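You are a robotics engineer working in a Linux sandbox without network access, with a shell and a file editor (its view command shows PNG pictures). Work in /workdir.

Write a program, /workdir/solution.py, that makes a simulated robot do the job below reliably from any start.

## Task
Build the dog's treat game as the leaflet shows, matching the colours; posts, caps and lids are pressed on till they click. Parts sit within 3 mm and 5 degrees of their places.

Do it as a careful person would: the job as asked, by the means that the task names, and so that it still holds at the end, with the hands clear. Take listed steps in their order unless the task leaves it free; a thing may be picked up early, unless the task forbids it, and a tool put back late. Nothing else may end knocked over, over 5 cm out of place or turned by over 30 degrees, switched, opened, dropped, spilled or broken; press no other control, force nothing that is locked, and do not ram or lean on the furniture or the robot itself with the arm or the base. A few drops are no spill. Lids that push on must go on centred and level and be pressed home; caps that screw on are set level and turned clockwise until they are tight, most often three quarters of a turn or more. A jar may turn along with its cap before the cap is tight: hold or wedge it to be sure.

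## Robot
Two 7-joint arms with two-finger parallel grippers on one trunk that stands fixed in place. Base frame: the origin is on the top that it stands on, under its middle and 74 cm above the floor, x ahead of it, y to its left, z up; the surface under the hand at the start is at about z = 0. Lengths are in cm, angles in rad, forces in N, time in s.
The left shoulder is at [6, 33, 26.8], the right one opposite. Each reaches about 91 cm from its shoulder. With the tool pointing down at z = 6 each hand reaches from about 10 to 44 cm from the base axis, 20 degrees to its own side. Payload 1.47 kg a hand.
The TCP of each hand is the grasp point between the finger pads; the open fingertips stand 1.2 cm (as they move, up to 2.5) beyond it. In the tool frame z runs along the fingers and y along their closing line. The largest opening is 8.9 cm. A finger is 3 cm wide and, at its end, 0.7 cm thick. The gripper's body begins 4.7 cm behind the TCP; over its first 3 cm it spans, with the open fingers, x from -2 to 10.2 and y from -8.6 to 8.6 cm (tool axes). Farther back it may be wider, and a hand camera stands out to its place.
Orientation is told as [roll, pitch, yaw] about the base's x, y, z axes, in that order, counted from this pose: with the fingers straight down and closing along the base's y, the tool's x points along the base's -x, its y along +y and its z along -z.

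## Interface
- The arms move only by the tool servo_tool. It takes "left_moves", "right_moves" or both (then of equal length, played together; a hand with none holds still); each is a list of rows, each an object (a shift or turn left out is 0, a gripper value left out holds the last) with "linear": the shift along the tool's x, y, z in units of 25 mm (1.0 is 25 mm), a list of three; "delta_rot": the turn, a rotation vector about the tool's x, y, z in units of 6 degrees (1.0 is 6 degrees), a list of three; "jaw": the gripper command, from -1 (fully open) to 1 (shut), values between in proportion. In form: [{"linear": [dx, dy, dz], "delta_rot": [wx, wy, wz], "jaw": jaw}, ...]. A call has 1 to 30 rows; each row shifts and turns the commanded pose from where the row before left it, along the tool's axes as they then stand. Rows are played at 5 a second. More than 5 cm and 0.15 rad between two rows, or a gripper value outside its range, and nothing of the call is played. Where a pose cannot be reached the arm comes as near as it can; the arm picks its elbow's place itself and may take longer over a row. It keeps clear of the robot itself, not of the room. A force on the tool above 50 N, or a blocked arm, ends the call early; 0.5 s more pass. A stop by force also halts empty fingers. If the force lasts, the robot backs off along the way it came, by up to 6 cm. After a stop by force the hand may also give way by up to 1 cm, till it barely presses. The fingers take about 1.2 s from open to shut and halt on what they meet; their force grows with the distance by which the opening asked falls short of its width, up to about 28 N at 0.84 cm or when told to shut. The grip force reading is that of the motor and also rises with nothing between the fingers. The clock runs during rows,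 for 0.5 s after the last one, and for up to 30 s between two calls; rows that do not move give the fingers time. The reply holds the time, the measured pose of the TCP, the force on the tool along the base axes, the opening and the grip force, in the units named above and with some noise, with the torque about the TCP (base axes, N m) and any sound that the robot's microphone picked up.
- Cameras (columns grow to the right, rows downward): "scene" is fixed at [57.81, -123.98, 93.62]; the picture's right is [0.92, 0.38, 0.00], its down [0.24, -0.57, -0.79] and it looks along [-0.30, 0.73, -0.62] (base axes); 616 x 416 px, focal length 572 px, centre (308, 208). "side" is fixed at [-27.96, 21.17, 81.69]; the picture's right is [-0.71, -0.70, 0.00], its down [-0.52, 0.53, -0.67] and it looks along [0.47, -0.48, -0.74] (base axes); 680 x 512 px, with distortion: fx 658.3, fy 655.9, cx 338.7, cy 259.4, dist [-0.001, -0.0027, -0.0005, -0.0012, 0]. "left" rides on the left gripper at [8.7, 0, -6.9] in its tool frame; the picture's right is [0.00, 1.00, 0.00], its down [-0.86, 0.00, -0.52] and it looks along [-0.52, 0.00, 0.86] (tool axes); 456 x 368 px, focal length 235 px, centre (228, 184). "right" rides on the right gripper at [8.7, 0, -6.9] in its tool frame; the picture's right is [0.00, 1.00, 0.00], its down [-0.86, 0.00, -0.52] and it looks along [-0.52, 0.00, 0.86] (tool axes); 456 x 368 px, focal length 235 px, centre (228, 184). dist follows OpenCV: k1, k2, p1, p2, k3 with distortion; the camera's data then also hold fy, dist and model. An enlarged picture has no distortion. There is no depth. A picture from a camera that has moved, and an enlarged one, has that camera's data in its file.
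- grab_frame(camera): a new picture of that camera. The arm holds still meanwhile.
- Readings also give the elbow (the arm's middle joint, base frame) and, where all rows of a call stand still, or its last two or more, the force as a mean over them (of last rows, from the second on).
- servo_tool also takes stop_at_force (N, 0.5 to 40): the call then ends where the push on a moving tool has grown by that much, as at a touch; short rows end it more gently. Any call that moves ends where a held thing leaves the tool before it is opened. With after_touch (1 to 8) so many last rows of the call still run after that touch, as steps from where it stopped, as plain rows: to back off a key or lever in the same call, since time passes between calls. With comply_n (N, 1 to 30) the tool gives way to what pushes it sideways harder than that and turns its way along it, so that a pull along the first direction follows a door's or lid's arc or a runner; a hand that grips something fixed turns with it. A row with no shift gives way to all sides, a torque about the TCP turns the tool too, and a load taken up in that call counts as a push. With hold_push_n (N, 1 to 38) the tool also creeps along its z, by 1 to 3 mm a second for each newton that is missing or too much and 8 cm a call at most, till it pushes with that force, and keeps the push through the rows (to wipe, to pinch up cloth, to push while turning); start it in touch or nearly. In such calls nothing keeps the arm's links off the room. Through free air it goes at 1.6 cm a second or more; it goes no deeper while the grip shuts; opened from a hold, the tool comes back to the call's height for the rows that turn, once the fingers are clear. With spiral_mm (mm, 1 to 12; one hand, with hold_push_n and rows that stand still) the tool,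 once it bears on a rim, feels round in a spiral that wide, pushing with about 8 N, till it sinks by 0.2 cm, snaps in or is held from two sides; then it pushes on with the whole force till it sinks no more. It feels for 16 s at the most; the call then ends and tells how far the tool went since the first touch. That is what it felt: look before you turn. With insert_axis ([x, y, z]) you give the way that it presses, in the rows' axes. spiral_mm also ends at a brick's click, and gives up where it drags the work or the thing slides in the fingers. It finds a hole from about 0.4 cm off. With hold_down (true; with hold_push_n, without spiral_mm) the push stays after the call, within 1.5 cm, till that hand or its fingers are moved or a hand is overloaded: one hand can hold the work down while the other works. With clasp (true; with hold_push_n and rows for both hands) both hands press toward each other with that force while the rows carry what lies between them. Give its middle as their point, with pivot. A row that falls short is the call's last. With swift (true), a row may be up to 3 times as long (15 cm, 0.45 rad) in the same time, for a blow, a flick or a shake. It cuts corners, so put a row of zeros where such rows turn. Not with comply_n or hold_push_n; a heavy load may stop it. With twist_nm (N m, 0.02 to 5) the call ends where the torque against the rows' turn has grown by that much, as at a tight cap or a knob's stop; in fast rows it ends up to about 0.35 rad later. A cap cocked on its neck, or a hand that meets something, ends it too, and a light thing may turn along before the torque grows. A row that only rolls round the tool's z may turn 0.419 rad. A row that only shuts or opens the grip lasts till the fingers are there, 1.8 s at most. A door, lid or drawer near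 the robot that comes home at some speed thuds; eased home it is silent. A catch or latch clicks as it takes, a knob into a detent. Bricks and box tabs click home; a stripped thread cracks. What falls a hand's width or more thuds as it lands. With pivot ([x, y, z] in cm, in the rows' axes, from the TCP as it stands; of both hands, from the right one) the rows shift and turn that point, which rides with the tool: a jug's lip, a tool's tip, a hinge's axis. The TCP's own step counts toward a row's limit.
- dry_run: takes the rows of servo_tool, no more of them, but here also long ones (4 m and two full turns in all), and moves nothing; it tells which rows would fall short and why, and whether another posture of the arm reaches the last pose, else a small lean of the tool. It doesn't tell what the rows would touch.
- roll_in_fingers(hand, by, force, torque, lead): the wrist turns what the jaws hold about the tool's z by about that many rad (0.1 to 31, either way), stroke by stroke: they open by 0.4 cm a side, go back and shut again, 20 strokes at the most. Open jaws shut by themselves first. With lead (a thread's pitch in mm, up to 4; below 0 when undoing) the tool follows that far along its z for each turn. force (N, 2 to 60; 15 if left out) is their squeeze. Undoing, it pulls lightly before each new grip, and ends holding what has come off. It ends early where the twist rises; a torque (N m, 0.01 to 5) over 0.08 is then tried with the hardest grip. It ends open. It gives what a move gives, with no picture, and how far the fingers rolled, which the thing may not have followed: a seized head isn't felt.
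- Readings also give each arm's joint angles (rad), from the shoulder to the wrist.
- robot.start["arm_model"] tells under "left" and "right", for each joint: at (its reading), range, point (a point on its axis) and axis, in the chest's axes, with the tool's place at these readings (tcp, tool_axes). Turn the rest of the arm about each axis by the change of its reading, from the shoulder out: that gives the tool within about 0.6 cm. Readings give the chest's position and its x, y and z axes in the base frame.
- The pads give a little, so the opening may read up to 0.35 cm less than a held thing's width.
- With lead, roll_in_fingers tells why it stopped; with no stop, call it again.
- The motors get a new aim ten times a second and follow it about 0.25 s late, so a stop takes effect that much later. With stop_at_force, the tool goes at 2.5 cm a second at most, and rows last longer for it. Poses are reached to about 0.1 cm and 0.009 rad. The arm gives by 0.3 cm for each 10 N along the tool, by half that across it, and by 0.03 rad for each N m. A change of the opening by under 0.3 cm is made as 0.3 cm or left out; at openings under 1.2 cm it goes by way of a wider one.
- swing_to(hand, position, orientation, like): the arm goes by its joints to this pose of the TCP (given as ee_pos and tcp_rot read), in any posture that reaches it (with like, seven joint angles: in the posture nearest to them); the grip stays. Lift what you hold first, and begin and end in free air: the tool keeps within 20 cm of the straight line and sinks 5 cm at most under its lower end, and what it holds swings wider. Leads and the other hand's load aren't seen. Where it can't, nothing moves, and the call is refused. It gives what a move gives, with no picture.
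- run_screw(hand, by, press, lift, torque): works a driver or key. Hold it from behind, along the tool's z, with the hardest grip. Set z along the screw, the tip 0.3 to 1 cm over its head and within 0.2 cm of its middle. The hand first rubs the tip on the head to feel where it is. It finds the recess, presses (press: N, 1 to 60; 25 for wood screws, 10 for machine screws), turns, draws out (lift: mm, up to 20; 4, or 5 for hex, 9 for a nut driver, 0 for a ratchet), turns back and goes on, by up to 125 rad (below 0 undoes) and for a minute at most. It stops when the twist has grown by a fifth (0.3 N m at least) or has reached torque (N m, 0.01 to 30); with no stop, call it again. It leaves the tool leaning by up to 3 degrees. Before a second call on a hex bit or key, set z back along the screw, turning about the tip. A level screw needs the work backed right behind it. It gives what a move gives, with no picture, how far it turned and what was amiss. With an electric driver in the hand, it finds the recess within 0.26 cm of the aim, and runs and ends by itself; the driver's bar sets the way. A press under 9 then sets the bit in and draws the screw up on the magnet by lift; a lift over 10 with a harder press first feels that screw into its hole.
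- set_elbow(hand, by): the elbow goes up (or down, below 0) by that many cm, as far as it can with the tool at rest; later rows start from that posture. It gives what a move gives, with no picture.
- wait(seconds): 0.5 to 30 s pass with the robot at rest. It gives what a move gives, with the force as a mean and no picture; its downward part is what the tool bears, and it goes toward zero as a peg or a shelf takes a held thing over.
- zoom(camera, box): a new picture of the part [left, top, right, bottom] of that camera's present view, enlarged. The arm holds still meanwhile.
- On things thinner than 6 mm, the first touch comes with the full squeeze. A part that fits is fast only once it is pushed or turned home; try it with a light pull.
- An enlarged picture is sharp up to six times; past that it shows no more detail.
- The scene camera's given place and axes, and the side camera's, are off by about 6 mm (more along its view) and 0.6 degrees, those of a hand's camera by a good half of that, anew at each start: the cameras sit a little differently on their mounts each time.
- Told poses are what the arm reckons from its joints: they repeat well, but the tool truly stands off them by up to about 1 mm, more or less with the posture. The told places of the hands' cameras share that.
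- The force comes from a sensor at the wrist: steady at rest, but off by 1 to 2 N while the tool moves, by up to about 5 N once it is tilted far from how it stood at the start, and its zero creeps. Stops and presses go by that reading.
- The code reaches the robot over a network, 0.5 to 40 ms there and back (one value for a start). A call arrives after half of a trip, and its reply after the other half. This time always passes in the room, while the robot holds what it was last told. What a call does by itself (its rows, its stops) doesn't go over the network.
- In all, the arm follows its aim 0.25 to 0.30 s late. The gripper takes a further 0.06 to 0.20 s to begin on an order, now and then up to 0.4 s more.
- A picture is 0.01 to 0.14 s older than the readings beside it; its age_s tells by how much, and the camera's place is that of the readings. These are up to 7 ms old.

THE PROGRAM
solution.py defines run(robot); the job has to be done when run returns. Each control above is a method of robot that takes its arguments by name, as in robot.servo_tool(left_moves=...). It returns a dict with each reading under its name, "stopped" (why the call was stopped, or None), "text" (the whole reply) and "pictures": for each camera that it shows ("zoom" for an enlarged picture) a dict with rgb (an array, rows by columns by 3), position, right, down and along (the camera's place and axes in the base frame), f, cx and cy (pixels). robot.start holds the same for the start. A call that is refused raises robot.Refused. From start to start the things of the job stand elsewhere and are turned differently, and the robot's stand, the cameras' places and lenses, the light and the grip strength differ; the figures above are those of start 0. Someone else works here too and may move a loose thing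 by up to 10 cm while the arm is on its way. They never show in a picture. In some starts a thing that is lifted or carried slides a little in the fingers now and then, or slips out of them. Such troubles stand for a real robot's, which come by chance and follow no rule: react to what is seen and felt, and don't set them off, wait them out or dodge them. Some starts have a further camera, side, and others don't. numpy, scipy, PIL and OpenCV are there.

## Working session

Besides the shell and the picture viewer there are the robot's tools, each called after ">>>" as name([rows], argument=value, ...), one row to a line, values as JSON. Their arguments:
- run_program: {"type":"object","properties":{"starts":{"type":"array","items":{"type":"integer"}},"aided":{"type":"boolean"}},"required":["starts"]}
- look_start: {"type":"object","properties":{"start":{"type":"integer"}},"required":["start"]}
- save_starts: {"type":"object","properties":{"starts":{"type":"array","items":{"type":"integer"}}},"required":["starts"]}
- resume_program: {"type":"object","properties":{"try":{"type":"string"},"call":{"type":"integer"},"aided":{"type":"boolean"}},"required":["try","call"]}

Start 0 reads:
time_s: 0.0
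left_ee_pos: [46.01, -4.87, 22.4]
left_tcp_rot: [0.0, 0.002, 0.001]
left_force: [0.0, 0.0, 0.0]
left_moment: [0.0, 0.0, 0.0]
left_finger_gap: 8.89
left_grasp_force: 0.2
left_joint angles: [0.599, 0.279, 0.182, 1.703, -0.052, 1.164, -2.347]
left_elbow: [16.21, 24.9, 53.62]
right_ee_pos: [6.89, -73.05, 26.02]
right_tcp_rot: [0.0, 0.0, 0.0]
right_force: [0.0, 0.0, 0.0]
right_moment: [0.0, 0.0, 0.0]
right_finger_gap: 8.89
right_grasp_force: 0.1
right_joint angles: [-1.517, -0.251, -0.03, 2.21, -0.007, 1.182, 1.599]
right_elbow: [5.69, -30.8, 56.51]
chest position: [-0.0, 0.0, 26.82]
chest axes: [[1.0, 0.0004, 0.0], [-0.0004, 1.0, 0.0], [0.0, 0.0, 1.0]]
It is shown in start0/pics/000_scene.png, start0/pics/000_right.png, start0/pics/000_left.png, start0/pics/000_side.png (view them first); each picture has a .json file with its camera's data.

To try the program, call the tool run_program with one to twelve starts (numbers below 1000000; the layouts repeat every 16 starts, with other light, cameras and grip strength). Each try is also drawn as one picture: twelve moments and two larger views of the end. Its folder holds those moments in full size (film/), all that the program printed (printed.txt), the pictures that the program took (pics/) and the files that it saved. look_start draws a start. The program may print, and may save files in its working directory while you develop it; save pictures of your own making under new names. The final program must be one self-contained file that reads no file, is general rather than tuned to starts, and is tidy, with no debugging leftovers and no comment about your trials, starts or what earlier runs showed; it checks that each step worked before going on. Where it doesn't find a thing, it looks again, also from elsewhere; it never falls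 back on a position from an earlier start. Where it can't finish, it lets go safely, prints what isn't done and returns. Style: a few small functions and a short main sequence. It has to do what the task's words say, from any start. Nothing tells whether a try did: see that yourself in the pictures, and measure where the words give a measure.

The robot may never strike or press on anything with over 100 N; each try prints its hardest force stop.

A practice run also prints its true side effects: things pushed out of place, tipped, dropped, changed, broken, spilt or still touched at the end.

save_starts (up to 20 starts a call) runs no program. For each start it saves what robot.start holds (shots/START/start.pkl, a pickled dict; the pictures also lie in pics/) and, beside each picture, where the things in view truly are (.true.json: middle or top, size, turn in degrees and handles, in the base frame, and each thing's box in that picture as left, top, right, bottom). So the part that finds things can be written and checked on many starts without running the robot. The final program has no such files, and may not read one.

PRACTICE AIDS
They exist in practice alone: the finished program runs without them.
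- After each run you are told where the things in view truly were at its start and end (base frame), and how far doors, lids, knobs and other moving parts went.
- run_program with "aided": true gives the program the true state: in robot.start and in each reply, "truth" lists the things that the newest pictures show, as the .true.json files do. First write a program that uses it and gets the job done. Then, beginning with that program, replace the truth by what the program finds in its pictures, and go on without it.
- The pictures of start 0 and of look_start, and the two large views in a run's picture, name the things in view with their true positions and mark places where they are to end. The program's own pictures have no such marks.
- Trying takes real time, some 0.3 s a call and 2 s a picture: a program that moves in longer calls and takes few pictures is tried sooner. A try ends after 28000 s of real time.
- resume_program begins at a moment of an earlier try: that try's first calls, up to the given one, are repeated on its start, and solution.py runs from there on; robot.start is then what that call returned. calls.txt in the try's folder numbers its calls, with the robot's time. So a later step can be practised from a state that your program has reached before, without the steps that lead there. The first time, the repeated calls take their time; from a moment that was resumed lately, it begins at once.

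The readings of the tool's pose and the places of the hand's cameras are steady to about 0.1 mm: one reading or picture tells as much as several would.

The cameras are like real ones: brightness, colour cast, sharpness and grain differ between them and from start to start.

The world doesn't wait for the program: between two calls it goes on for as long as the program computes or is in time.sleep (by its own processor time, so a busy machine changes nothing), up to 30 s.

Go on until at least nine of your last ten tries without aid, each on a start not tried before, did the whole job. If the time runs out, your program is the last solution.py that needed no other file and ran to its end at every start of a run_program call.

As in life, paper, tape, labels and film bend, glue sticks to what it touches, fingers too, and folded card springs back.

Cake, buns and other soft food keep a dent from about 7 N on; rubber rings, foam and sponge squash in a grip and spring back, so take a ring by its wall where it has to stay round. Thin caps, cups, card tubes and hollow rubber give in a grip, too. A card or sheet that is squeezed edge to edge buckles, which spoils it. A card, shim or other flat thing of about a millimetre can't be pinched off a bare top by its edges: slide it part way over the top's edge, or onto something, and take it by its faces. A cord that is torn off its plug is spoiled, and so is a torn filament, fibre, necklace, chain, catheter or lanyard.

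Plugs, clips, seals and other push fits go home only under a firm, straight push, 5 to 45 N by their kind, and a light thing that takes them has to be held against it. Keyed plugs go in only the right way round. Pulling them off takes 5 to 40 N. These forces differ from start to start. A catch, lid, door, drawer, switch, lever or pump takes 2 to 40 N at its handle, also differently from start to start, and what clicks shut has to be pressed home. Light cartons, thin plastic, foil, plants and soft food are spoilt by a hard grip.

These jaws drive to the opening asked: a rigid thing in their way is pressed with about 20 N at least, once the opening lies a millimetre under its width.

```bash
cd /workdir; ls -laR . | head -50; for f in start0/pics/*.json; do echo $f; cat $f; echo; done; nproc; free -g; python3 -c "import cv2, scipy, numpy; print(cv2.__version__, scipy.__version__, numpy.__version__)"
```

```text
.:
total 16
drwxr-xr-x  4 agent agent 4096 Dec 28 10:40 .
drwxr-xr-x 22 root  root  4096 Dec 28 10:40 ..
drwxr-xr-x  2 agent agent 4096 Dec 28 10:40 pics
drwxr-xr-x  3 agent agent 4096 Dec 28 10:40 start0

./pics:
total 8
drwxr-xr-x 2 agent agent 4096 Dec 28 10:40 .
drwxr-xr-x 4 agent agent 4096 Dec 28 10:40 ..

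./start0:
total 12
drwxr-xr-x 3 agent agent 4096 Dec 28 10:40 .
drwxr-xr-x 4 agent agent 4096 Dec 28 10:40 ..
drwxr-xr-x 2 agent agent 4096 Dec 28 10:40 pics

./start0/pics:
total 1376
drwxr-xr-x 2 agent agent   4096 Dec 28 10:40 .
drwxr-xr-x 3 agent agent   4096 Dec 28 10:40 ..
-rw-r--r-- 1 agent agent    192 Jan  1  1970 000_left.json
-rw-r--r-- 1 agent agent 250323 Jan  1  1970 000_left.png
-rw-r--r-- 1 agent agent    194 Jan  1  1970 000_right.json
-rw-r--r-- 1 agent agent 226196 Jan  1  1970 000_right.png
-rw-r--r-- 1 agent agent    195 Jan  1  1970 000_scene.json
-rw-r--r-- 1 agent agent 381503 Jan  1  1970 000_scene.png
-rw-r--r-- 1 agent agent    277 Jan  1  1970 000_side.json
-rw-r--r-- 1 agent agent 515664 Jan  1  1970 000_side.png
start0/pics/000_left.json
{"position": [37.35, -4.87, 29.28], "right": [-0.0012, 1.0, 0.0003], "down": [0.8564, 0.0008, 0.5164], "along": [0.5164, 0.0009, -0.8564], "f": 234.7, "cx": 228.0, "cy": 184.0, "age_s": 0.101}
start0/pics/000_right.json
{"position": [-1.81, -73.09, 32.9], "right": [-0.0004, 1.0, -0.0005], "down": [0.8555, 0.0006, 0.5179], "along": [0.5179, -0.0002, -0.8555], "f": 234.7, "cx": 228.0, "cy": 184.0, "age_s": 0.101}
start0/pics/000_scene.json
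{"position": [57.81, -123.98, 93.62], "right": [0.9242, 0.382, 0.0], "down": [0.2366, -0.5724, -0.7851], "along": [-0.2999, 0.7256, -0.6194], "f": 571.5, "cx": 308.0, "cy": 208.0, "age_s": 0.113}
start0/pics/000_side.json
{"position": [-27.96, 21.17, 81.69], "right": [-0.7147, -0.6994, 0.0], "down": [-0.5168, 0.5281, -0.6738], "along": [0.4713, -0.4816, -0.7389], "f": 658.3, "cx": 338.7, "cy": 259.4, "fy": 655.9, "dist": [-0.001, -0.0027, -0.0005, -0.0012, 0], "model": "radial", "age_s": 0.098}
2
               total        used        free      shared  buff/cache   available
Mem:               3           0           3           0           0           3
Swap:              0           0           0
4.12.0 1.16.1 2.3.5
```

View /workdir/start0/pics/000_scene.png

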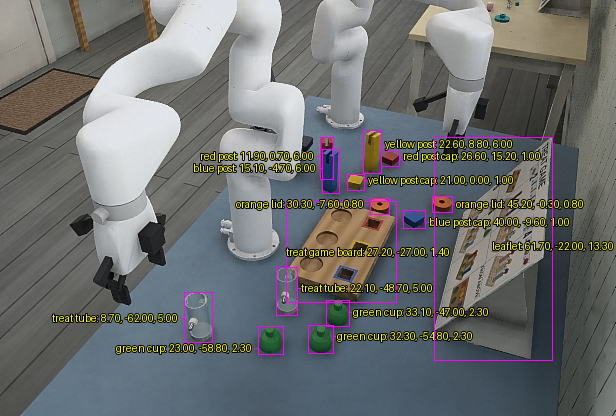

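View /workdir/start0/pics/000_side.png

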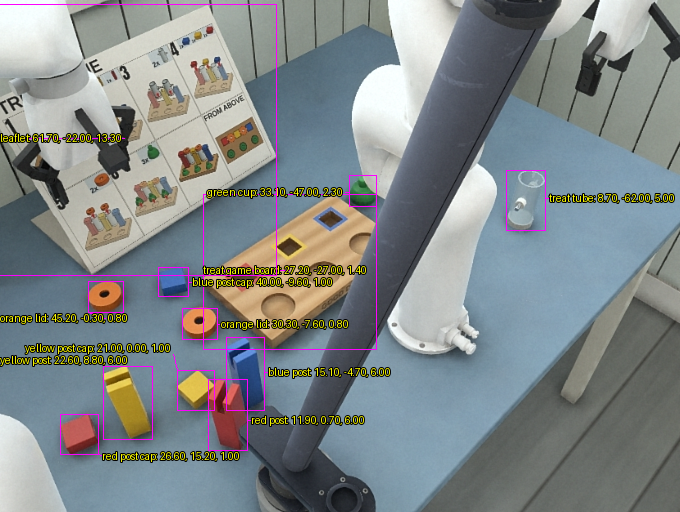

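View /workdir/start0/pics/000_left.png

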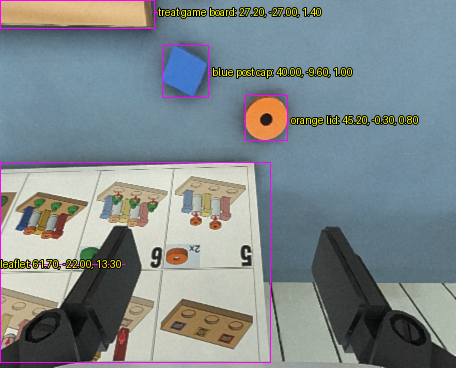

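View /workdir/start0/pics/000_right.png

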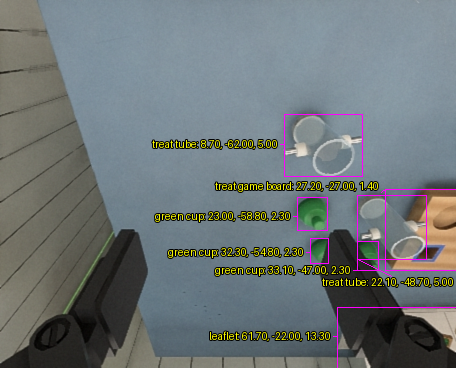

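>>> save_starts(starts=[0,1,2,3,4,5,6,7,8,9,10,11,12,13,14,15])

```text
shots/0: start.pkl, pics/000_scene.true.json, pics/000_right.true.json, pics/000_left.true.json, pics/000_side.true.json
shots/1: start.pkl, pics/000_scene.true.json, pics/000_right.true.json, pics/000_left.true.json, pics/000_side.true.json
shots/2: start.pkl, pics/000_scene.true.json, pics/000_right.true.json, pics/000_left.true.json, pics/000_side.true.json
shots/3: start.pkl, pics/000_scene.true.json, pics/000_right.true.json, pics/000_left.true.json, pics/000_side.true.json
shots/4: start.pkl, pics/000_scene.true.json, pics/000_right.true.json, pics/000_left.true.json, pics/000_side.true.json
shots/5: start.pkl, pics/000_scene.true.json, pics/000_right.true.json, pics/000_left.true.json, pics/000_side.true.json
shots/6: start.pkl, pics/000_scene.true.json, pics/000_right.true.json, pics/000_left.true.json, pics/000_side.true.json
shots/7: start.pkl, pics/000_scene.true.json, pics/000_right.true.json, pics/000_left.true.json, pics/000_side.true.json
shots/8: start.pkl, pics/000_scene.true.json, pics/000_right.true.json, pics/000_left.true.json, pics/000_side.true.json
shots/9: start.pkl, pics/000_scene.true.json, pics/000_right.true.json, pics/000_left.true.json, pics/000_side.true.json
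shots/10: start.pkl, pics/000_scene.true.json, pics/000_right.true.json, pics/000_left.true.json, pics/000_side.true.json
shots/11: start.pkl, pics/000_scene.true.json, pics/000_right.true.json, pics/000_left.true.json, pics/000_side.true.json
shots/12: start.pkl, pics/000_scene.true.json, pics/000_right.true.json, pics/000_left.true.json, pics/000_side.true.json
shots/13: start.pkl, pics/000_scene.true.json, pics/000_right.true.json, pics/000_left.true.json, pics/000_side.true.json
shots/14: start.pkl, pics/000_scene.true.json, pics/000_right.true.json, pics/000_left.true.json, pics/000_side.true.json
shots/15: start.pkl, pics/000_scene.true.json, pics/000_right.true.json, pics/000_left.true.json, pics/000_side.true.json
```

```bash
cd /workdir; ls shots/0 shots/0/pics shots/1/pics; cat shots/0/pics/000_scene.true.json; echo; python3 -c "
import pickle
d=pickle.load(open('shots/0/start.pkl','rb'))
for k,v in d.items():
    if k=='pictures':
        for c,p in v.items(): print(c,{a:(b if a!='rgb' else b.shape) for a,b in p.items()})
    else: print(k,repr(v))
"
```

```text
shots/0:
pics
start.pkl

shots/0/pics:
000_left.json
000_left.png
000_left.true.json
000_right.json
000_right.png
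000_right.true.json
000_scene.json
000_scene.png
000_scene.true.json
000_side.json
000_side.png
000_side.true.json

shots/1/pics:
000_left.json
000_left.png
000_left.true.json
000_right.json
000_right.png
000_right.true.json
000_scene.json
000_scene.png
000_scene.true.json
000_side.json
000_side.png
000_side.true.json
{"time_s": 0.0, "things": [{"name": "treat game board", "centre": [27.2, -27.0, 1.4], "size": [29.0, 17.0, 2.7], "yaw": -91.0, "tilt": 0, "foot_top_z": [0.0, 2.7], "box": [286, 201, 396, 302]}, {"name": "green cup", "centre": [33.1, -47.0, 2.3], "size": [5.0, 5.0, 4.6], "yaw": 82.0, "tilt": 0, "foot_top_z": [0.0, 4.6], "box": [326, 300, 349, 326]}, {"name": "green cup", "centre": [32.3, -54.8, 2.3], "size": [5.0, 5.0, 4.6], "yaw": 71.0, "tilt": 0, "foot_top_z": [0.0, 4.6], "box": [308, 325, 333, 353]}, {"name": "green cup", "centre": [23.0, -58.8, 2.3], "size": [5.0, 5.0, 4.6], "yaw": 129.0, "tilt": 0, "foot_top_z": [0.0, 4.6], "box": [258, 326, 283, 354]}, {"name": "treat tube", "centre": [22.1, -48.7, 5.0], "size": [9.0, 4.4, 10.0], "yaw": -74.0, "tilt": 0, "foot_top_z": [0.0, 10.0], "box": [276, 267, 297, 315]}, {"name": "treat tube", "centre": [8.7, -62.0, 5.0], "size": [9.0, 4.4, 10.0], "yaw": -79.0, "tilt": 0, "foot_top_z": [0.0, 10.0], "box": [184, 292, 212, 342]}, {"name": "red post", "centre": [11.9, 0.7, 6.0], "size": [3.0, 3.0, 12.0], "yaw": -62.0, "tilt": 0, "foot_top_z": [0.0, 12.0], "box": [320, 137, 333, 179]}, {"name": "red post cap", "centre": [26.6, 15.2, 1.0], "size": [3.8, 3.8, 2.0], "yaw": -108.0, "tilt": 0, "foot_top_z": [0.0, 2.0], "box": [381, 151, 399, 166]}, {"name": "yellow post", "centre": [22.6, 8.8, 6.0], "size": [3.0, 3.0, 12.0], "yaw": -110.0, "tilt": 0, "foot_top_z": [0.0, 12.0], "box": [363, 130, 381, 173]}, {"name": "yellow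 post cap", "centre": [21.0, 0.0, 1.0], "size": [3.8, 3.8, 2.0], "yaw": -88.0, "tilt": 0, "foot_top_z": [0.0, 2.0], "box": [347, 174, 364, 190]}, {"name": "blue post", "centre": [15.1, -4.7, 6.0], "size": [3.0, 3.0, 12.0], "yaw": -101.0, "tilt": 0, "foot_top_z": [0.0, 12.0], "box": [322, 149, 339, 193]}, {"name": "blue post cap", "centre": [40.0, -9.6, 1.0], "size": [3.8, 3.8, 2.0], "yaw": -117.0, "tilt": 0, "foot_top_z": [0.0, 2.0], "box": [403, 210, 425, 228]}, {"name": "orange lid", "centre": [30.3, -7.6, 0.8], "size": [5.0, 5.0, 1.5], "yaw": 99.0, "tilt": 0, "foot_top_z": [0.0, 1.5], "box": [370, 198, 389, 214]}, {"name": "orange lid", "centre": [45.2, -0.3, 0.8], "size": [5.0, 5.0, 1.5], "yaw": 118.0, "tilt": 0, "foot_top_z": [0.0, 1.5], "box": [432, 196, 452, 212]}, {"name": "leaflet", "centre": [61.7, -22.0, 13.3], "size": [42.0, 19.3, 26.5], "yaw": -88.0, "tilt": 0, "foot_top_z": [0.0, 26.5], "box": [434, 137, 552, 360]}]}
stopped None
text 'time_s: 0.0\nleft_ee_pos: [46.01, -4.87, 22.4]\nleft_tcp_rot: [0.0, 0.002, 0.001]\nleft_force: [0.0, 0.0, 0.0]\nleft_moment: [0.0, 0.0, 0.0]\nleft_finger_gap: 8.89\nleft_grasp_force: 0.2\nleft_joint angles: [0.599, 0.279, 0.182, 1.703, -0.052, 1.164, -2.347]\nleft_elbow: [16.21, 24.9, 53.62]\nright_ee_pos: [6.89, -73.05, 26.02]\nright_tcp_rot: [0.0, 0.0, 0.0]\nright_force: [0.0, 0.0, 0.0]\nright_moment: [0.0, 0.0, 0.0]\nright_finger_gap: 8.89\nright_grasp_force: 0.1\nright_joint angles: [-1.517, -0.251, -0.03, 2.21, -0.007, 1.182, 1.599]\nright_elbow: [5.69, -30.8, 56.51]\nchest position: [-0.0, 0.0, 26.82]\nchest axes: [[1.0, 0.0004, 0.0], [-0.0004, 1.0, 0.0], [0.0, 0.0, 1.0]]'
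time_s 0.0
left_ee_pos [46.01, -4.87, 22.4]
left_tcp_rot [0.0, 0.002, 0.001]
left_force [0.0, 0.0, 0.0]
left_moment [0.0, 0.0, 0.0]
left_finger_gap 8.89
left_grasp_force 0.2
left_joint angles [0.599, 0.279, 0.182, 1.703, -0.052, 1.164, -2.347]
left_elbow [16.21, 24.9, 53.62]
right_ee_pos [6.89, -73.05, 26.02]
right_tcp_rot [0.0, 0.0, 0.0]
right_force [0.0, 0.0, 0.0]
right_moment [0.0, 0.0, 0.0]
right_finger_gap 8.89
right_grasp_force 0.1
right_joint angles [-1.517, -0.251, -0.03, 2.21, -0.007, 1.182, 1.599]
right_elbow [5.69, -30.8, 56.51]
chest position [-0.0, 0.0, 26.82]
chest axes [[1.0, 0.0004, 0.0], [-0.0004, 1.0, 0.0], [0.0, 0.0, 1.0]]
scene {'position': array([  57.81, -123.98,   93.62]), 'right': array([0.9242, 0.382 , 0.    ]), 'down': array([ 0.2366, -0.5724, -0.7851]), 'along': array([-0.2999,  0.7256, -0.6194]), 'f': 571.5, 'cx': 308.0, 'cy': 208.0, 'age_s': 0.113, 'rgb': (416, 616, 3)}
right {'position': array([ -1.81, -73.09,  32.9 ]), 'right': array([-4.e-04,  1.e+00, -5.e-04]), 'down': array([8.555e-01, 6.000e-04, 5.179e-01]), 'along': array([ 5.179e-01, -2.000e-04, -8.555e-01]), 'f': 234.7, 'cx': 228.0, 'cy': 184.0, 'age_s': 0.101, 'rgb': (368, 456, 3)}
left {'position': array([37.35, -4.87, 29.28]), 'right': array([-1.2e-03,  1.0e+00,  3.0e-04]), 'down': array([8.564e-01, 8.000e-04, 5.164e-01]), 'along': array([ 0.5164,  0.0009, -0.8564]), 'f': 234.7, 'cx': 228.0, 'cy': 184.0, 'age_s': 0.101, 'rgb': (368, 456, 3)}
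side {'position': array([-27.96,  21.17,  81.69]), 'right': array([-0.7147, -0.6994,  0.    ]), 'down': array([-0.5168,  0.5281, -0.6738]), 'along': array([ 0.4713, -0.4816, -0.7389]), 'f': 658.3, 'cx': 338.7, 'cy': 259.4, 'fy': 655.9, 'dist': array([-0.001 , -0.0027, -0.0005, -0.0012,  0.    ]), 'model': 'radial', 'age_s': 0.098, 'rgb': (512, 680, 3)}
arm_model {'left': {'at': [0.59935, 0.27873, 0.18082, 1.70414, -0.05306, 1.16413, -2.34677], 'range': [[-3.05433, 3.05433], [-2.02458, 2.05949], [-3.05433, 3.05433], [-0.05236, 3.15905], [-3.05433, 3.05433], [-1.65806, 3.10669], [-3.05433, 3.05433]], 'point': [[6.0, 33.0, 0.0], [6.0, 33.0, 0.0], [12.66, 28.45, 28.17], [16.22, 24.87, 26.75], [40.7, 0.54, 20.29], [40.7, 0.54, 20.29], [46.02, -4.88, 10.58]], 'axis': [[0.0, 0.0, -1.0], [0.564, 0.8257, 0.0], [-0.2272, 0.1552, -0.9614], [0.6976, 0.7148, -0.0495], [-0.6433, 0.6552, 0.3961], [0.7133, 0.7008, -0.0008], [0.001, 0.0001, 1.0]], 'slides': [False, False, False, False, False, False, False], 'tcp': [46.0, -4.89, -4.4], 'tool_axes': [[-1.0, -0.0005, 0.001], [-0.0005, 1.0, -0.0001], [-0.001, -0.0001, -1.0]]}, 'right': {'at': [-1.51721, -0.25133, -0.02985, 2.21046, -0.0075, 1.18159, 1.59855], 'range': [[-3.05433, 3.05433], [-2.02458, 2.05949], [-3.05433, 3.05433], [-0.05236, 3.15905], [-3.05433, 3.05433], [-1.65806, 3.10669], [-3.05433, 3.05433]], 'point': [[6.0, -33.0, 0.0], [6.0, -33.0, 0.0], [5.61, -25.72, 28.38], [5.73, -30.81, 29.69], [6.62, -65.43, 23.89], [6.62, -65.43, 23.89], [6.84, -73.03, 14.19]], 'axis': [[0.0, 0.0, 1.0], [0.9986, 0.0535, 0.0], [-0.0133, 0.2483, 0.9686], [0.9997, 0.0247, 0.0074], [0.0256, -0.9251, -0.3787], [0.9996, 0.0275, 0.0004], [0.0004, -0.0007, -1.0]], 'slides': [False, False, False, False, False, False, False], 'tcp': [6.84, -73.04, -0.79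], 'tool_axes': [[-1.0, 0.0002, -0.0004], [0.0002, 1.0, -0.0007], [0.0004, -0.0007, -1.0]]}}
```

```bash
cd /workdir; mkdir -p dev; cat > dev/summ.py <<'E'
import pickle, json, glob, sys
for s in range(16):
    d=pickle.load(open(f'shots/{s}/start.pkl','rb'))
    th={}
    for f in glob.glob(f'shots/{s}/pics/*.true.json'):
        for t in json.load(open(f))['things']:
            th[(t['name'],tuple(t['centre']))]=t
    print('==',s,list(d['pictures']),d['left_ee_pos'],d['left_tcp_rot'],d['right_ee_pos'],d['right_tcp_rot'],d['chest position'], d['pictures']['scene']['position'], d['arm_model']['left']['point'][0])
    for k in sorted(th):
        t=th[k]; print('   ',t['name'],t['centre'],t['size'],t['yaw'],t['tilt'],{a:b for a,b in t.items() if a not in('name','centre','size','yaw','tilt','foot_top_z','box')} or '')
E
python3 dev/summ.py
python3 -c "
import cv2,numpy as np
for k in range(4):
    im=[cv2.imread(f'shots/{s}/pics/000_scene.png') for s in range(4*k,4*k+4)]
    print([i.shape for i in im])
    im=[cv2.resize(i,(924,624),interpolation=cv2.INTER_CUBIC) for i in im]
    cv2.imwrite(f'dev/m{k}.png',np.vstack([np.hstack(im[:2]),np.hstack(im[2:])]))
"
```

```text
== 0 ['scene', 'right', 'left', 'side'] [46.01, -4.87, 22.4] [0.0, 0.002, 0.001] [6.89, -73.05, 26.02] [0.0, 0.0, 0.0] [-0.0, 0.0, 26.82] [  57.81 -123.98   93.62] [6.0, 33.0, 0.0]
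    blue post [15.1, -4.7, 6.0] [3.0, 3.0, 12.0] -101.0 0 
    blue post cap [40.0, -9.6, 1.0] [3.8, 3.8, 2.0] -117.0 0 
    green cup [23.0, -58.8, 2.3] [5.0, 5.0, 4.6] 129.0 0 
    green cup [32.3, -54.8, 2.3] [5.0, 5.0, 4.6] 71.0 0 
    green cup [33.1, -47.0, 2.3] [5.0, 5.0, 4.6] 82.0 0 
    leaflet [61.7, -22.0, 13.3] [42.0, 19.3, 26.5] -88.0 0 
    orange lid [30.3, -7.6, 0.8] [5.0, 5.0, 1.5] 99.0 0 
    orange lid [45.2, -0.3, 0.8] [5.0, 5.0, 1.5] 118.0 0 
    red post [11.9, 0.7, 6.0] [3.0, 3.0, 12.0] -62.0 0 
    red post cap [26.6, 15.2, 1.0] [3.8, 3.8, 2.0] -108.0 0 
    treat game board [27.2, -27.0, 1.4] [29.0, 17.0, 2.7] -91.0 0 
    treat tube [8.7, -62.0, 5.0] [9.0, 4.4, 10.0] -79.0 0 
    treat tube [22.1, -48.7, 5.0] [9.0, 4.4, 10.0] -74.0 0 
    yellow post [22.6, 8.8, 6.0] [3.0, 3.0, 12.0] -110.0 0 
    yellow post cap [21.0, 0.0, 1.0] [3.8, 3.8, 2.0] -88.0 0 
== 1 ['scene', 'right', 'left', 'side'] [46.19, -1.08, 35.36] [0.0, 0.002, 0.0] [18.78, -70.98, 33.13] [0.0, 0.0, 0.0] [0.03, 0.0, 26.8] [ 63.   -88.82  77.2 ] [6.0, 33.0, 0.0]
    blue post [22.5, 2.6, 6.0] [3.0, 3.0, 12.0] -61.0 0 
    blue post cap [28.0, -3.0, 1.0] [3.8, 3.8, 2.0] -90.0 0 
    green cup [28.2, -47.1, 2.3] [5.0, 5.0, 4.6] 91.0 0 
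    green cup [41.0, -48.0, 2.3] [5.0, 5.0, 4.6] 95.0 0 
    green cup [41.3, -65.7, 2.3] [5.0, 5.0, 4.6] 118.0 0 
    orange lid [32.9, 12.1, 0.8] [5.0, 5.0, 1.5] 86.0 0 
    orange lid [43.2, -1.9, 0.8] [5.0, 5.0, 1.5] 94.0 0 
    red post [9.2, 11.3, 6.0] [3.0, 3.0, 12.0] -66.0 0 
    red post cap [25.6, 14.7, 1.0] [3.8, 3.8, 2.0] -115.0 0 
    treat game board [30.5, -23.7, 1.4] [29.0, 17.0, 2.7] -73.0 0 
    treat tube [15.3, -50.3, 5.0] [9.0, 4.4, 10.0] -53.0 0 
    treat tube [15.8, -61.8, 5.0] [9.0, 4.4, 10.0] -63.0 0 
    yellow post [22.2, 8.5, 6.0] [3.0, 3.0, 12.0] -125.0 0 
    yellow post cap [29.5, 4.0, 1.0] [3.8, 3.8, 2.0] -86.0 0 
== 2 ['scene', 'right', 'left', 'side'] [48.48, -9.15, 24.51] [0.0, 0.0, 0.002] [6.89, -72.98, 30.85] [0.0, 0.0, 0.002] [0.02, 0.01, 26.79] [  73.95 -105.89  105.48] [6.0, 33.0, 0.0]
    blue post [9.9, -11.3, 6.0] [3.0, 3.0, 12.0] -129.0 0 
    blue post cap [18.9, -0.9, 1.0] [3.8, 3.8, 2.0] -62.0 0 
    green cup [22.9, -48.0, 2.3] [5.0, 5.0, 4.6] 89.0 0 
    green cup [34.4, -65.0, 2.3] [5.0, 5.0, 4.6] 92.0 0 
    green cup [40.2, -56.3, 2.3] [5.0, 5.0, 4.6] 123.0 0 
    leaflet [56.6, -22.7, 13.3] [42.0, 19.3, 26.5] -97.0 0 
    orange lid [30.9, -1.8, 0.8] [5.0, 5.0, 1.5] 94.0 0 
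    orange lid [35.7, 13.8, 0.8] [5.0, 5.0, 1.5] 70.0 0 
    red post [8.6, 5.0, 6.0] [3.0, 3.0, 12.0] -65.0 0 
    red post cap [26.1, 14.6, 1.0] [3.8, 3.8, 2.0] -114.0 0 
    treat game board [27.7, -22.5, 1.4] [29.0, 17.0, 2.7] -83.0 0 
    treat tube [14.2, -46.1, 5.0] [9.0, 4.4, 10.0] -98.0 0 
    treat tube [17.2, -61.5, 5.0] [9.0, 4.4, 10.0] -114.0 0 
    yellow post [12.9, -5.1, 6.0] [3.0, 3.0, 12.0] -69.0 0 
    yellow post cap [25.6, 7.9, 1.0] [3.8, 3.8, 2.0] -66.0 0 
== 3 ['scene', 'right', 'left', 'side'] [41.86, 19.77, 26.34] [0.0, 0.0, 0.002] [37.43, -11.48, 31.22] [0.002, 0.0, 0.0] [0.01, -0.01, 26.8] [99.78 60.23 73.36] [6.0, 33.0, 0.0]
    blue post [61.4, 17.6, 6.0] [3.0, 3.0, 12.0] 154.0 0 
    blue post cap [65.3, 5.8, 1.0] [3.8, 3.8, 2.0] 179.0 0 
    green cup [5.1, 9.0, 2.3] [5.0, 5.0, 4.6] -20.0 0 
    green cup [20.9, -0.6, 2.3] [5.0, 5.0, 4.6] 19.0 0 
    green cup [22.8, -10.5, 2.3] [5.0, 5.0, 4.6] 19.0 0 
    leaflet [55.3, -25.9, 13.3] [42.0, 19.3, 26.5] -167.0 0 
    orange lid [69.0, -0.8, 0.8] [5.0, 5.0, 1.5] -6.0 0 
    orange lid [79.7, -6.1, 0.8] [5.0, 5.0, 1.5] -12.0 0 
    red post [69.6, 23.4, 6.0] [3.0, 3.0, 12.0] -176.0 0 
    red post cap [71.7, 12.4, 1.0] [3.8, 3.8, 2.0] -146.0 0 
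    treat game board [45.2, -0.8, 1.4] [29.0, 17.0, 2.7] -178.0 0 
    treat tube [12.1, 20.8, 5.0] [9.0, 4.4, 10.0] 178.0 0 
    treat tube [22.2, 13.1, 5.0] [9.0, 4.4, 10.0] 158.0 0 
    yellow post [79.2, 10.2, 6.0] [3.0, 3.0, 12.0] 150.0 0 
    yellow post cap [79.0, 3.6, 1.0] [3.8, 3.8, 2.0] 159.0 0 
== 4 ['scene', 'right', 'left', 'side'] [46.25, -0.91, 35.36] [0.0, 0.0, 0.0] [6.82, -73.04, 26.47] [0.0, -0.002, -0.002] [-0.0, -0.0, 26.82] [  60.24 -102.08   63.27] [6.0, 33.0, 0.0]
    blue post [10.3, -10.4, 6.0] [3.0, 3.0, 12.0] -86.0 0 
    blue post cap [34.3, -6.1, 1.0] [3.8, 3.8, 2.0] -54.0 0 
    green cup [24.7, -64.4, 2.3] [5.0, 5.0, 4.6] 61.0 0 
    green cup [29.9, -55.5, 2.3] [5.0, 5.0, 4.6] 114.0 0 
    green cup [37.3, -48.9, 2.3] [5.0, 5.0, 4.6] 88.0 0 
    leaflet [57.6, -24.0, 13.3] [42.0, 19.3, 26.5] -82.0 0 
    orange lid [27.3, 5.4, 0.8] [5.0, 5.0, 1.5] 71.0 0 
    orange lid [39.3, 1.0, 0.8] [5.0, 5.0, 1.5] 81.0 0 
    red post [12.4, 8.0, 6.0] [3.0, 3.0, 12.0] -100.0 0 
    red post cap [17.8, 0.6, 1.0] [3.8, 3.8, 2.0] -62.0 0 
    treat game board [25.8, -26.7, 1.4] [29.0, 17.0, 2.7] -81.0 0 
    treat tube [14.2, -62.4, 5.0] [9.0, 4.4, 10.0] -99.0 0 
    treat tube [17.4, -49.6, 5.0] [9.0, 4.4, 10.0] -98.0 0 
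    yellow post [10.2, -5.2, 6.0] [3.0, 3.0, 12.0] -94.0 0 
    yellow post cap [16.3, -6.3, 1.0] [3.8, 3.8, 2.0] -71.0 0 
== 5 ['scene', 'right', 'left', 'side'] [45.96, -5.73, 25.92] [0.0, 0.0, 0.002] [6.87, -73.05, 26.14] [0.0, 0.0, 0.0] [-0.02, 0.01, 26.8] [  54.19 -108.84  112.54] [6.0, 33.0, 0.0]
    blue post [20.7, 0.9, 6.0] [3.0, 3.0, 12.0] -84.0 0 
    blue post cap [26.1, -4.2, 1.0] [3.8, 3.8, 2.0] -101.0 0 
    green cup [34.6, -53.0, 2.3] [5.0, 5.0, 4.6] 56.0 0 
    green cup [39.6, -44.7, 2.3] [5.0, 5.0, 4.6] 98.0 0 
    green cup [40.6, -65.6, 2.3] [5.0, 5.0, 4.6] 67.0 0 
    leaflet [59.9, -30.1, 13.3] [42.0, 19.3, 26.5] -81.0 0 
    orange lid [29.7, 13.5, 0.8] [5.0, 5.0, 1.5] 120.0 0 
    orange lid [33.3, -3.5, 0.8] [5.0, 5.0, 1.5] 112.0 0 
    red post [12.6, 11.3, 6.0] [3.0, 3.0, 12.0] -113.0 0 
    red post cap [20.8, 10.8, 1.0] [3.8, 3.8, 2.0] -98.0 0 
    treat game board [30.7, -23.3, 1.4] [29.0, 17.0, 2.7] -89.0 0 
    treat tube [17.8, -47.4, 5.0] [9.0, 4.4, 10.0] -114.0 0 
    treat tube [19.7, -61.0, 5.0] [9.0, 4.4, 10.0] -101.0 0 
    yellow post [12.6, -8.6, 6.0] [3.0, 3.0, 12.0] -94.0 0 
    yellow post cap [27.0, 5.3, 1.0] [3.8, 3.8, 2.0] -87.0 0 
== 6 ['scene', 'right', 'left', 'side'] [38.99, -3.9, 33.37] [0.0, 0.0, 0.002] [6.81, -73.02, 35.4] [0.0, 0.0, 0.0] [0.02, -0.01, 26.81] [ 69.8  -35.63  92.01] [6.0, 33.0, 0.0]
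    blue post [16.0, -18.3, 6.0] [3.0, 3.0, 12.0] -78.0 0 
    blue post cap [29.6, -4.7, 1.0] [3.8, 3.8, 2.0] -83.0 0 
    green cup [28.0, -52.5, 2.3] [5.0, 5.0, 4.6] 51.0 0 
    green cup [34.7, -64.8, 2.3] [5.0, 5.0, 4.6] 90.0 0 
    green cup [38.0, -55.5, 2.3] [5.0, 5.0, 4.6] 65.0 0 
    leaflet [60.3, -33.4, 13.3] [42.0, 19.3, 26.5] -89.0 0 
    orange lid [28.3, 2.3, 0.8] [5.0, 5.0, 1.5] 89.0 0 
    orange lid [44.2, -7.0, 0.8] [5.0, 5.0, 1.5] 59.0 0 
    red post [8.2, -4.6, 6.0] [3.0, 3.0, 12.0] -102.0 0 
    red post cap [28.2, 8.6, 1.0] [3.8, 3.8, 2.0] -97.0 0 
    treat game board [31.4, -28.8, 1.4] [29.0, 17.0, 2.7] -93.0 0 
    treat tube [10.1, -46.7, 5.0] [9.0, 4.4, 10.0] -74.0 0 
    treat tube [15.4, -63.3, 5.0] [9.0, 4.4, 10.0] -104.0 0 
    yellow post [18.5, 1.6, 6.0] [3.0, 3.0, 12.0] -87.0 0 
    yellow post cap [21.9, -8.3, 1.0] [3.8, 3.8, 2.0] -88.0 0 
== 7 ['scene', 'right', 'left', 'side'] [46.17, -1.71, 25.14] [0.0, 0.002, -0.002] [43.39, -33.0, 25.03] [0.0, 0.002, -0.002] [-0.01, 0.01, 26.79] [ 34.31 -98.86  75.38] [6.0, 33.0, 0.0]
    blue post [21.4, -2.9, 6.0] [3.0, 3.0, 12.0] -90.0 0 
    blue post cap [29.1, -0.6, 1.0] [3.8, 3.8, 2.0] -88.0 0 
    green cup [22.3, -47.2, 2.3] [5.0, 5.0, 4.6] 97.0 0 
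    green cup [33.8, -45.8, 2.3] [5.0, 5.0, 4.6] 106.0 0 
    green cup [39.9, -58.5, 2.3] [5.0, 5.0, 4.6] 108.0 0 
    leaflet [59.7, -24.2, 13.3] [42.0, 19.3, 26.5] -93.0 0 
    orange lid [33.4, 10.6, 0.8] [5.0, 5.0, 1.5] 118.0 0 
    orange lid [43.2, 2.1, 0.8] [5.0, 5.0, 1.5] 85.0 0 
    red post [12.3, 11.4, 6.0] [3.0, 3.0, 12.0] -73.0 0 
    red post cap [23.7, 15.0, 1.0] [3.8, 3.8, 2.0] -122.0 0 
    treat game board [24.6, -23.3, 1.4] [29.0, 17.0, 2.7] -103.0 0 
    treat tube [14.1, -49.5, 5.0] [9.0, 4.4, 10.0] -105.0 0 
    treat tube [21.9, -62.7, 5.0] [9.0, 4.4, 10.0] -78.0 0 
    yellow post [11.7, 2.5, 6.0] [3.0, 3.0, 12.0] -120.0 0 
    yellow post cap [41.4, -5.9, 1.0] [3.8, 3.8, 2.0] -70.0 0 
== 8 ['scene', 'right', 'left', 'side'] [45.73, -7.19, 22.43] [0.0, 0.0, 0.0] [6.8, -73.03, 26.95] [0.0, 0.0, 0.0] [-0.01, 0.02, 26.81] [ 71.31 -77.31  83.84] [6.0, 33.0, 0.0]
    blue post [19.6, -8.9, 6.0] [3.0, 3.0, 12.0] -110.0 0 
    blue post cap [31.1, -8.4, 1.0] [3.8, 3.8, 2.0] -93.0 0 
    green cup [27.5, -59.3, 2.3] [5.0, 5.0, 4.6] 87.0 0 
    green cup [36.4, -49.2, 2.3] [5.0, 5.0, 4.6] 66.0 0 
    green cup [40.4, -69.9, 2.3] [5.0, 5.0, 4.6] 67.0 0 
    leaflet [60.8, -19.7, 13.3] [42.0, 19.3, 26.5] -78.0 0 
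    orange lid [39.3, -5.9, 0.8] [5.0, 5.0, 1.5] 95.0 0 
    orange lid [42.4, 8.1, 0.8] [5.0, 5.0, 1.5] 99.0 0 
    red post [18.1, 9.3, 6.0] [3.0, 3.0, 12.0] -126.0 0 
    red post cap [26.8, 10.2, 1.0] [3.8, 3.8, 2.0] -113.0 0 
    treat game board [33.7, -28.7, 1.4] [29.0, 17.0, 2.7] -82.0 0 
    treat tube [16.1, -47.7, 5.0] [9.0, 4.4, 10.0] -77.0 0 
    treat tube [17.1, -66.2, 5.0] [9.0, 4.4, 10.0] -73.0 0 
    yellow post [19.6, -1.5, 6.0] [3.0, 3.0, 12.0] -72.0 0 
    yellow post cap [31.8, 1.9, 1.0] [3.8, 3.8, 2.0] -71.0 0 
== 9 ['scene', 'right', 'left', 'side'] [38.65, -6.3, 31.76] [0.0, 0.0, 0.002] [35.3, -53.49, 33.79] [-0.002, 0.0, 0.0] [0.01, 0.0, 26.8] [ 70.23 -71.12  85.07] [6.0, 33.0, 0.0]
    blue post [11.4, -11.7, 6.0] [3.0, 3.0, 12.0] -68.0 0 
    blue post cap [15.6, -2.6, 1.0] [3.8, 3.8, 2.0] -88.0 0 
    green cup [35.3, -45.9, 2.3] [5.0, 5.0, 4.6] 59.0 0 
    green cup [40.4, -64.8, 2.3] [5.0, 5.0, 4.6] 73.0 0 
    green cup [42.7, -54.3, 2.3] [5.0, 5.0, 4.6] 80.0 0 
    leaflet [62.1, -24.0, 13.3] [42.0, 19.3, 26.5] -90.0 0 
    orange lid [37.4, -0.4, 0.8] [5.0, 5.0, 1.5] 92.0 0 
    orange lid [46.2, 1.2, 0.8] [5.0, 5.0, 1.5] 77.0 0 
    red post [9.9, 0.2, 6.0] [3.0, 3.0, 12.0] -96.0 0 
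    red post cap [19.6, 15.5, 1.0] [3.8, 3.8, 2.0] -74.0 0 
    treat game board [30.5, -23.7, 1.4] [29.0, 17.0, 2.7] -65.0 0 
    treat tube [20.0, -48.1, 5.0] [9.0, 4.4, 10.0] -56.0 0 
    treat tube [21.4, -62.2, 5.0] [9.0, 4.4, 10.0] -77.0 0 
    yellow post [11.4, 5.5, 6.0] [3.0, 3.0, 12.0] -101.0 0 
    yellow post cap [22.1, 9.0, 1.0] [3.8, 3.8, 2.0] -86.0 0 
== 10 ['scene', 'right', 'left', 'side'] [38.61, -6.61, 32.21] [0.0, 0.0, 0.0] [6.87, -73.05, 28.37] [0.0, 0.002, 0.002] [0.01, -0.0, 26.82] [  62.39 -111.75  117.1 ] [6.0, 33.0, 0.0]
    blue post [12.5, -3.2, 6.0] [3.0, 3.0, 12.0] -115.0 0 
    blue post cap [20.0, -1.6, 1.0] [3.8, 3.8, 2.0] -84.0 0 
    green cup [29.2, -43.3, 2.3] [5.0, 5.0, 4.6] 101.0 0 
    green cup [30.6, -66.9, 2.3] [5.0, 5.0, 4.6] 81.0 0 
    green cup [35.5, -56.5, 2.3] [5.0, 5.0, 4.6] 71.0 0 
    leaflet [62.0, -23.5, 13.3] [42.0, 19.3, 26.5] -98.0 0 
    orange lid [26.5, 14.3, 0.8] [5.0, 5.0, 1.5] 107.0 0 
    orange lid [43.5, -0.8, 0.8] [5.0, 5.0, 1.5] 98.0 0 
    red post [17.4, 15.8, 6.0] [3.0, 3.0, 12.0] -114.0 0 
    red post cap [15.8, 6.2, 1.0] [3.8, 3.8, 2.0] -51.0 0 
    treat game board [23.7, -23.0, 1.4] [29.0, 17.0, 2.7] -81.0 0 
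    treat tube [18.5, -46.7, 5.0] [9.0, 4.4, 10.0] -70.0 0 
    treat tube [21.7, -64.3, 5.0] [9.0, 4.4, 10.0] -118.0 0 
    yellow post [8.7, 2.8, 6.0] [3.0, 3.0, 12.0] -57.0 0 
    yellow post cap [24.3, 4.5, 1.0] [3.8, 3.8, 2.0] -85.0 0 
== 11 ['scene', 'right', 'left', 'side'] [46.25, 0.02, 29.24] [0.0, 0.0, 0.0] [35.03, -49.29, 35.39] [0.0, 0.0, 0.002] [0.0, -0.01, 26.82] [ 72.17 -83.24  78.73] [6.0, 33.0, 0.0]
    blue post [24.5, -4.9, 6.0] [3.0, 3.0, 12.0] -54.0 0 
    blue post cap [31.9, -5.1, 1.0] [3.8, 3.8, 2.0] -71.0 0 
    green cup [32.6, -66.1, 2.3] [5.0, 5.0, 4.6] 120.0 0 
    green cup [34.6, -50.6, 2.3] [5.0, 5.0, 4.6] 75.0 0 
    green cup [41.5, -59.5, 2.3] [5.0, 5.0, 4.6] 76.0 0 
    leaflet [62.4, -28.8, 13.3] [42.0, 19.3, 26.5] -96.0 0 
    orange lid [42.9, -5.5, 0.8] [5.0, 5.0, 1.5] 79.0 0 
    orange lid [52.2, 4.2, 0.8] [5.0, 5.0, 1.5] 125.0 0 
    red post [16.9, 5.4, 6.0] [3.0, 3.0, 12.0] -124.0 0 
    red post cap [27.2, 9.2, 1.0] [3.8, 3.8, 2.0] -119.0 0 
    treat game board [34.3, -27.8, 1.4] [29.0, 17.0, 2.7] -108.0 0 
    treat tube [15.4, -53.4, 5.0] [9.0, 4.4, 10.0] -89.0 0 
    treat tube [24.2, -56.1, 5.0] [9.0, 4.4, 10.0] -108.0 0 
    yellow post [12.2, -1.4, 6.0] [3.0, 3.0, 12.0] -55.0 0 
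    yellow post cap [34.5, 2.4, 1.0] [3.8, 3.8, 2.0] -99.0 0 
== 12 ['scene', 'right', 'left', 'side'] [45.73, -7.18, 22.47] [0.0, 0.0, 0.0] [6.85, -73.05, 27.7] [0.0, 0.0, 0.0] [-0.01, 0.0, 26.82] [ 74.55 -68.5   84.1 ] [6.0, 33.0, 0.0]
    blue post [17.6, -0.8, 6.0] [3.0, 3.0, 12.0] -77.0 0 
    blue post cap [39.2, -9.8, 1.0] [3.8, 3.8, 2.0] -109.0 0 
    green cup [30.7, -44.8, 2.3] [5.0, 5.0, 4.6] 97.0 0 
    green cup [31.8, -56.4, 2.3] [5.0, 5.0, 4.6] 90.0 0 
    green cup [42.1, -64.8, 2.3] [5.0, 5.0, 4.6] 105.0 0 
    leaflet [56.4, -37.3, 13.3] [42.0, 19.3, 26.5] -107.0 0 
    orange lid [37.2, 14.5, 0.8] [5.0, 5.0, 1.5] 83.0 0 
    orange lid [47.8, -3.0, 0.8] [5.0, 5.0, 1.5] 78.0 0 
    red post [10.1, 0.3, 6.0] [3.0, 3.0, 12.0] -111.0 0 
    red post cap [24.1, 13.1, 1.0] [3.8, 3.8, 2.0] -93.0 0 
    treat game board [24.1, -23.1, 1.4] [29.0, 17.0, 2.7] -79.0 0 
    treat tube [13.6, -63.8, 5.0] [9.0, 4.4, 10.0] -114.0 0 
    treat tube [21.9, -48.2, 5.0] [9.0, 4.4, 10.0] -98.0 0 
    yellow post [17.0, 8.7, 6.0] [3.0, 3.0, 12.0] -114.0 0 
    yellow post cap [29.3, 3.2, 1.0] [3.8, 3.8, 2.0] -63.0 0 
== 13 ['scene', 'right', 'left', 'side'] [45.87, -5.99, 24.79] [0.0, 0.0, 0.002] [6.86, -73.05, 30.15] [0.0, 0.0, 0.0] [-0.01, 0.01, 26.8] [ 73.05 -66.25  85.9 ] [6.0, 33.0, 0.0]
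    blue post [8.5, -15.0, 6.0] [3.0, 3.0, 12.0] -67.0 0 
    blue post cap [29.9, 1.0, 1.0] [3.8, 3.8, 2.0] -88.0 0 
    green cup [30.9, -68.7, 2.3] [5.0, 5.0, 4.6] 93.0 0 
    green cup [31.0, -56.7, 2.3] [5.0, 5.0, 4.6] 86.0 0 
    green cup [36.2, -43.4, 2.3] [5.0, 5.0, 4.6] 86.0 0 
    leaflet [55.0, -24.6, 13.3] [42.0, 19.3, 26.5] -81.0 0 
    orange lid [40.3, 10.6, 0.8] [5.0, 5.0, 1.5] 64.0 0 
    orange lid [41.3, 2.3, 0.8] [5.0, 5.0, 1.5] 72.0 0 
    red post [8.4, 6.3, 6.0] [3.0, 3.0, 12.0] -56.0 0 
    red post cap [17.0, 7.8, 1.0] [3.8, 3.8, 2.0] -98.0 0 
    treat game board [25.8, -22.1, 1.4] [29.0, 17.0, 2.7] -92.0 0 
    treat tube [19.6, -45.2, 5.0] [9.0, 4.4, 10.0] -87.0 0 
    treat tube [22.0, -57.2, 5.0] [9.0, 4.4, 10.0] -82.0 0 
    yellow post [9.1, -7.3, 6.0] [3.0, 3.0, 12.0] -124.0 0 
    yellow post cap [20.1, -3.2, 1.0] [3.8, 3.8, 2.0] -94.0 0 
== 14 ['scene', 'right', 'left', 'side'] [39.03, -3.24, 32.44] [-0.001, -0.001, -0.004] [38.96, -45.47, 31.23] [-0.002, -0.002, 0.0] [0.0, -0.0, 26.78] [ 69.33 -56.73  93.84] [6.0, 33.0, 0.0]
    blue post [15.0, -7.2, 6.0] [3.0, 3.0, 12.0] -61.0 0 
    blue post cap [22.6, -6.9, 1.0] [3.8, 3.8, 2.0] -103.0 0 
    green cup [33.6, -66.3, 2.3] [5.0, 5.0, 4.6] 117.0 0 
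    green cup [38.2, -35.4, 2.3] [5.0, 5.0, 4.6] 62.0 0 
    green cup [39.3, -44.3, 2.3] [5.0, 5.0, 4.6] 94.0 0 
    leaflet [59.2, -32.8, 13.3] [42.0, 19.3, 26.5] -83.0 0 
    orange lid [37.5, 2.9, 0.8] [5.0, 5.0, 1.5] 98.0 0 
    orange lid [46.2, 9.8, 0.8] [5.0, 5.0, 1.5] 105.0 0 
    red post [12.4, 9.9, 6.0] [3.0, 3.0, 12.0] -83.0 0 
    red post cap [21.5, 11.0, 1.0] [3.8, 3.8, 2.0] -113.0 0 
    treat game board [24.0, -26.5, 1.4] [29.0, 17.0, 2.7] -92.0 0 
    treat tube [14.0, -62.6, 5.0] [9.0, 4.4, 10.0] -85.0 0 
    treat tube [16.7, -48.6, 5.0] [9.0, 4.4, 10.0] -58.0 0 
    yellow post [9.3, -6.2, 6.0] [3.0, 3.0, 12.0] -61.0 0 
    yellow post cap [41.3, -6.8, 1.0] [3.8, 3.8, 2.0] -77.0 0 
== 15 ['scene', 'right', 'left', 'side'] [38.46, -7.13, 35.23] [0.0, 0.0, 0.0] [7.22, -73.03, 33.6] [0.0, 0.0, 0.0] [-0.0, 0.01, 26.8] [ 61.53 -72.11  94.82] [6.0, 33.0, 0.0]
    blue post [22.3, -5.2, 6.0] [3.0, 3.0, 12.0] -111.0 0 
    blue post cap [26.6, 0.8, 1.0] [3.8, 3.8, 2.0] -86.0 0 
    green cup [31.1, -55.3, 2.3] [5.0, 5.0, 4.6] 81.0 0 
    green cup [32.1, -47.4, 2.3] [5.0, 5.0, 4.6] 110.0 0 
    green cup [32.8, -65.3, 2.3] [5.0, 5.0, 4.6] 114.0 0 
    leaflet [54.2, -29.4, 13.3] [42.0, 19.3, 26.5] -95.0 0 
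    orange lid [33.2, 11.1, 0.8] [5.0, 5.0, 1.5] 91.0 0 
    orange lid [43.2, -2.1, 0.8] [5.0, 5.0, 1.5] 79.0 0 
    red post [18.8, 14.9, 6.0] [3.0, 3.0, 12.0] -56.0 0 
    red post cap [16.2, 4.5, 1.0] [3.8, 3.8, 2.0] -98.0 0 
    treat game board [29.7, -25.7, 1.4] [29.0, 17.0, 2.7] -78.0 0 
    treat tube [8.4, -62.7, 5.0] [9.0, 4.4, 10.0] -126.0 0 
    treat tube [20.0, -50.1, 5.0] [9.0, 4.4, 10.0] -108.0 0 
    yellow post [14.0, -8.1, 6.0] [3.0, 3.0, 12.0] -114.0 0 
    yellow post cap [27.0, 7.1, 1.0] [3.8, 3.8, 2.0] -86.0 0 
[(416, 616, 3), (416, 616, 3), (416, 616, 3), (416, 616, 3)]
[(416, 616, 3), (416, 616, 3), (416, 616, 3), (416, 616, 3)]
[(416, 616, 3), (416, 616, 3), (416, 616, 3), (416, 616, 3)]
[(416, 616, 3), (416, 616, 3), (416, 616, 3), (416, 616, 3)]
```

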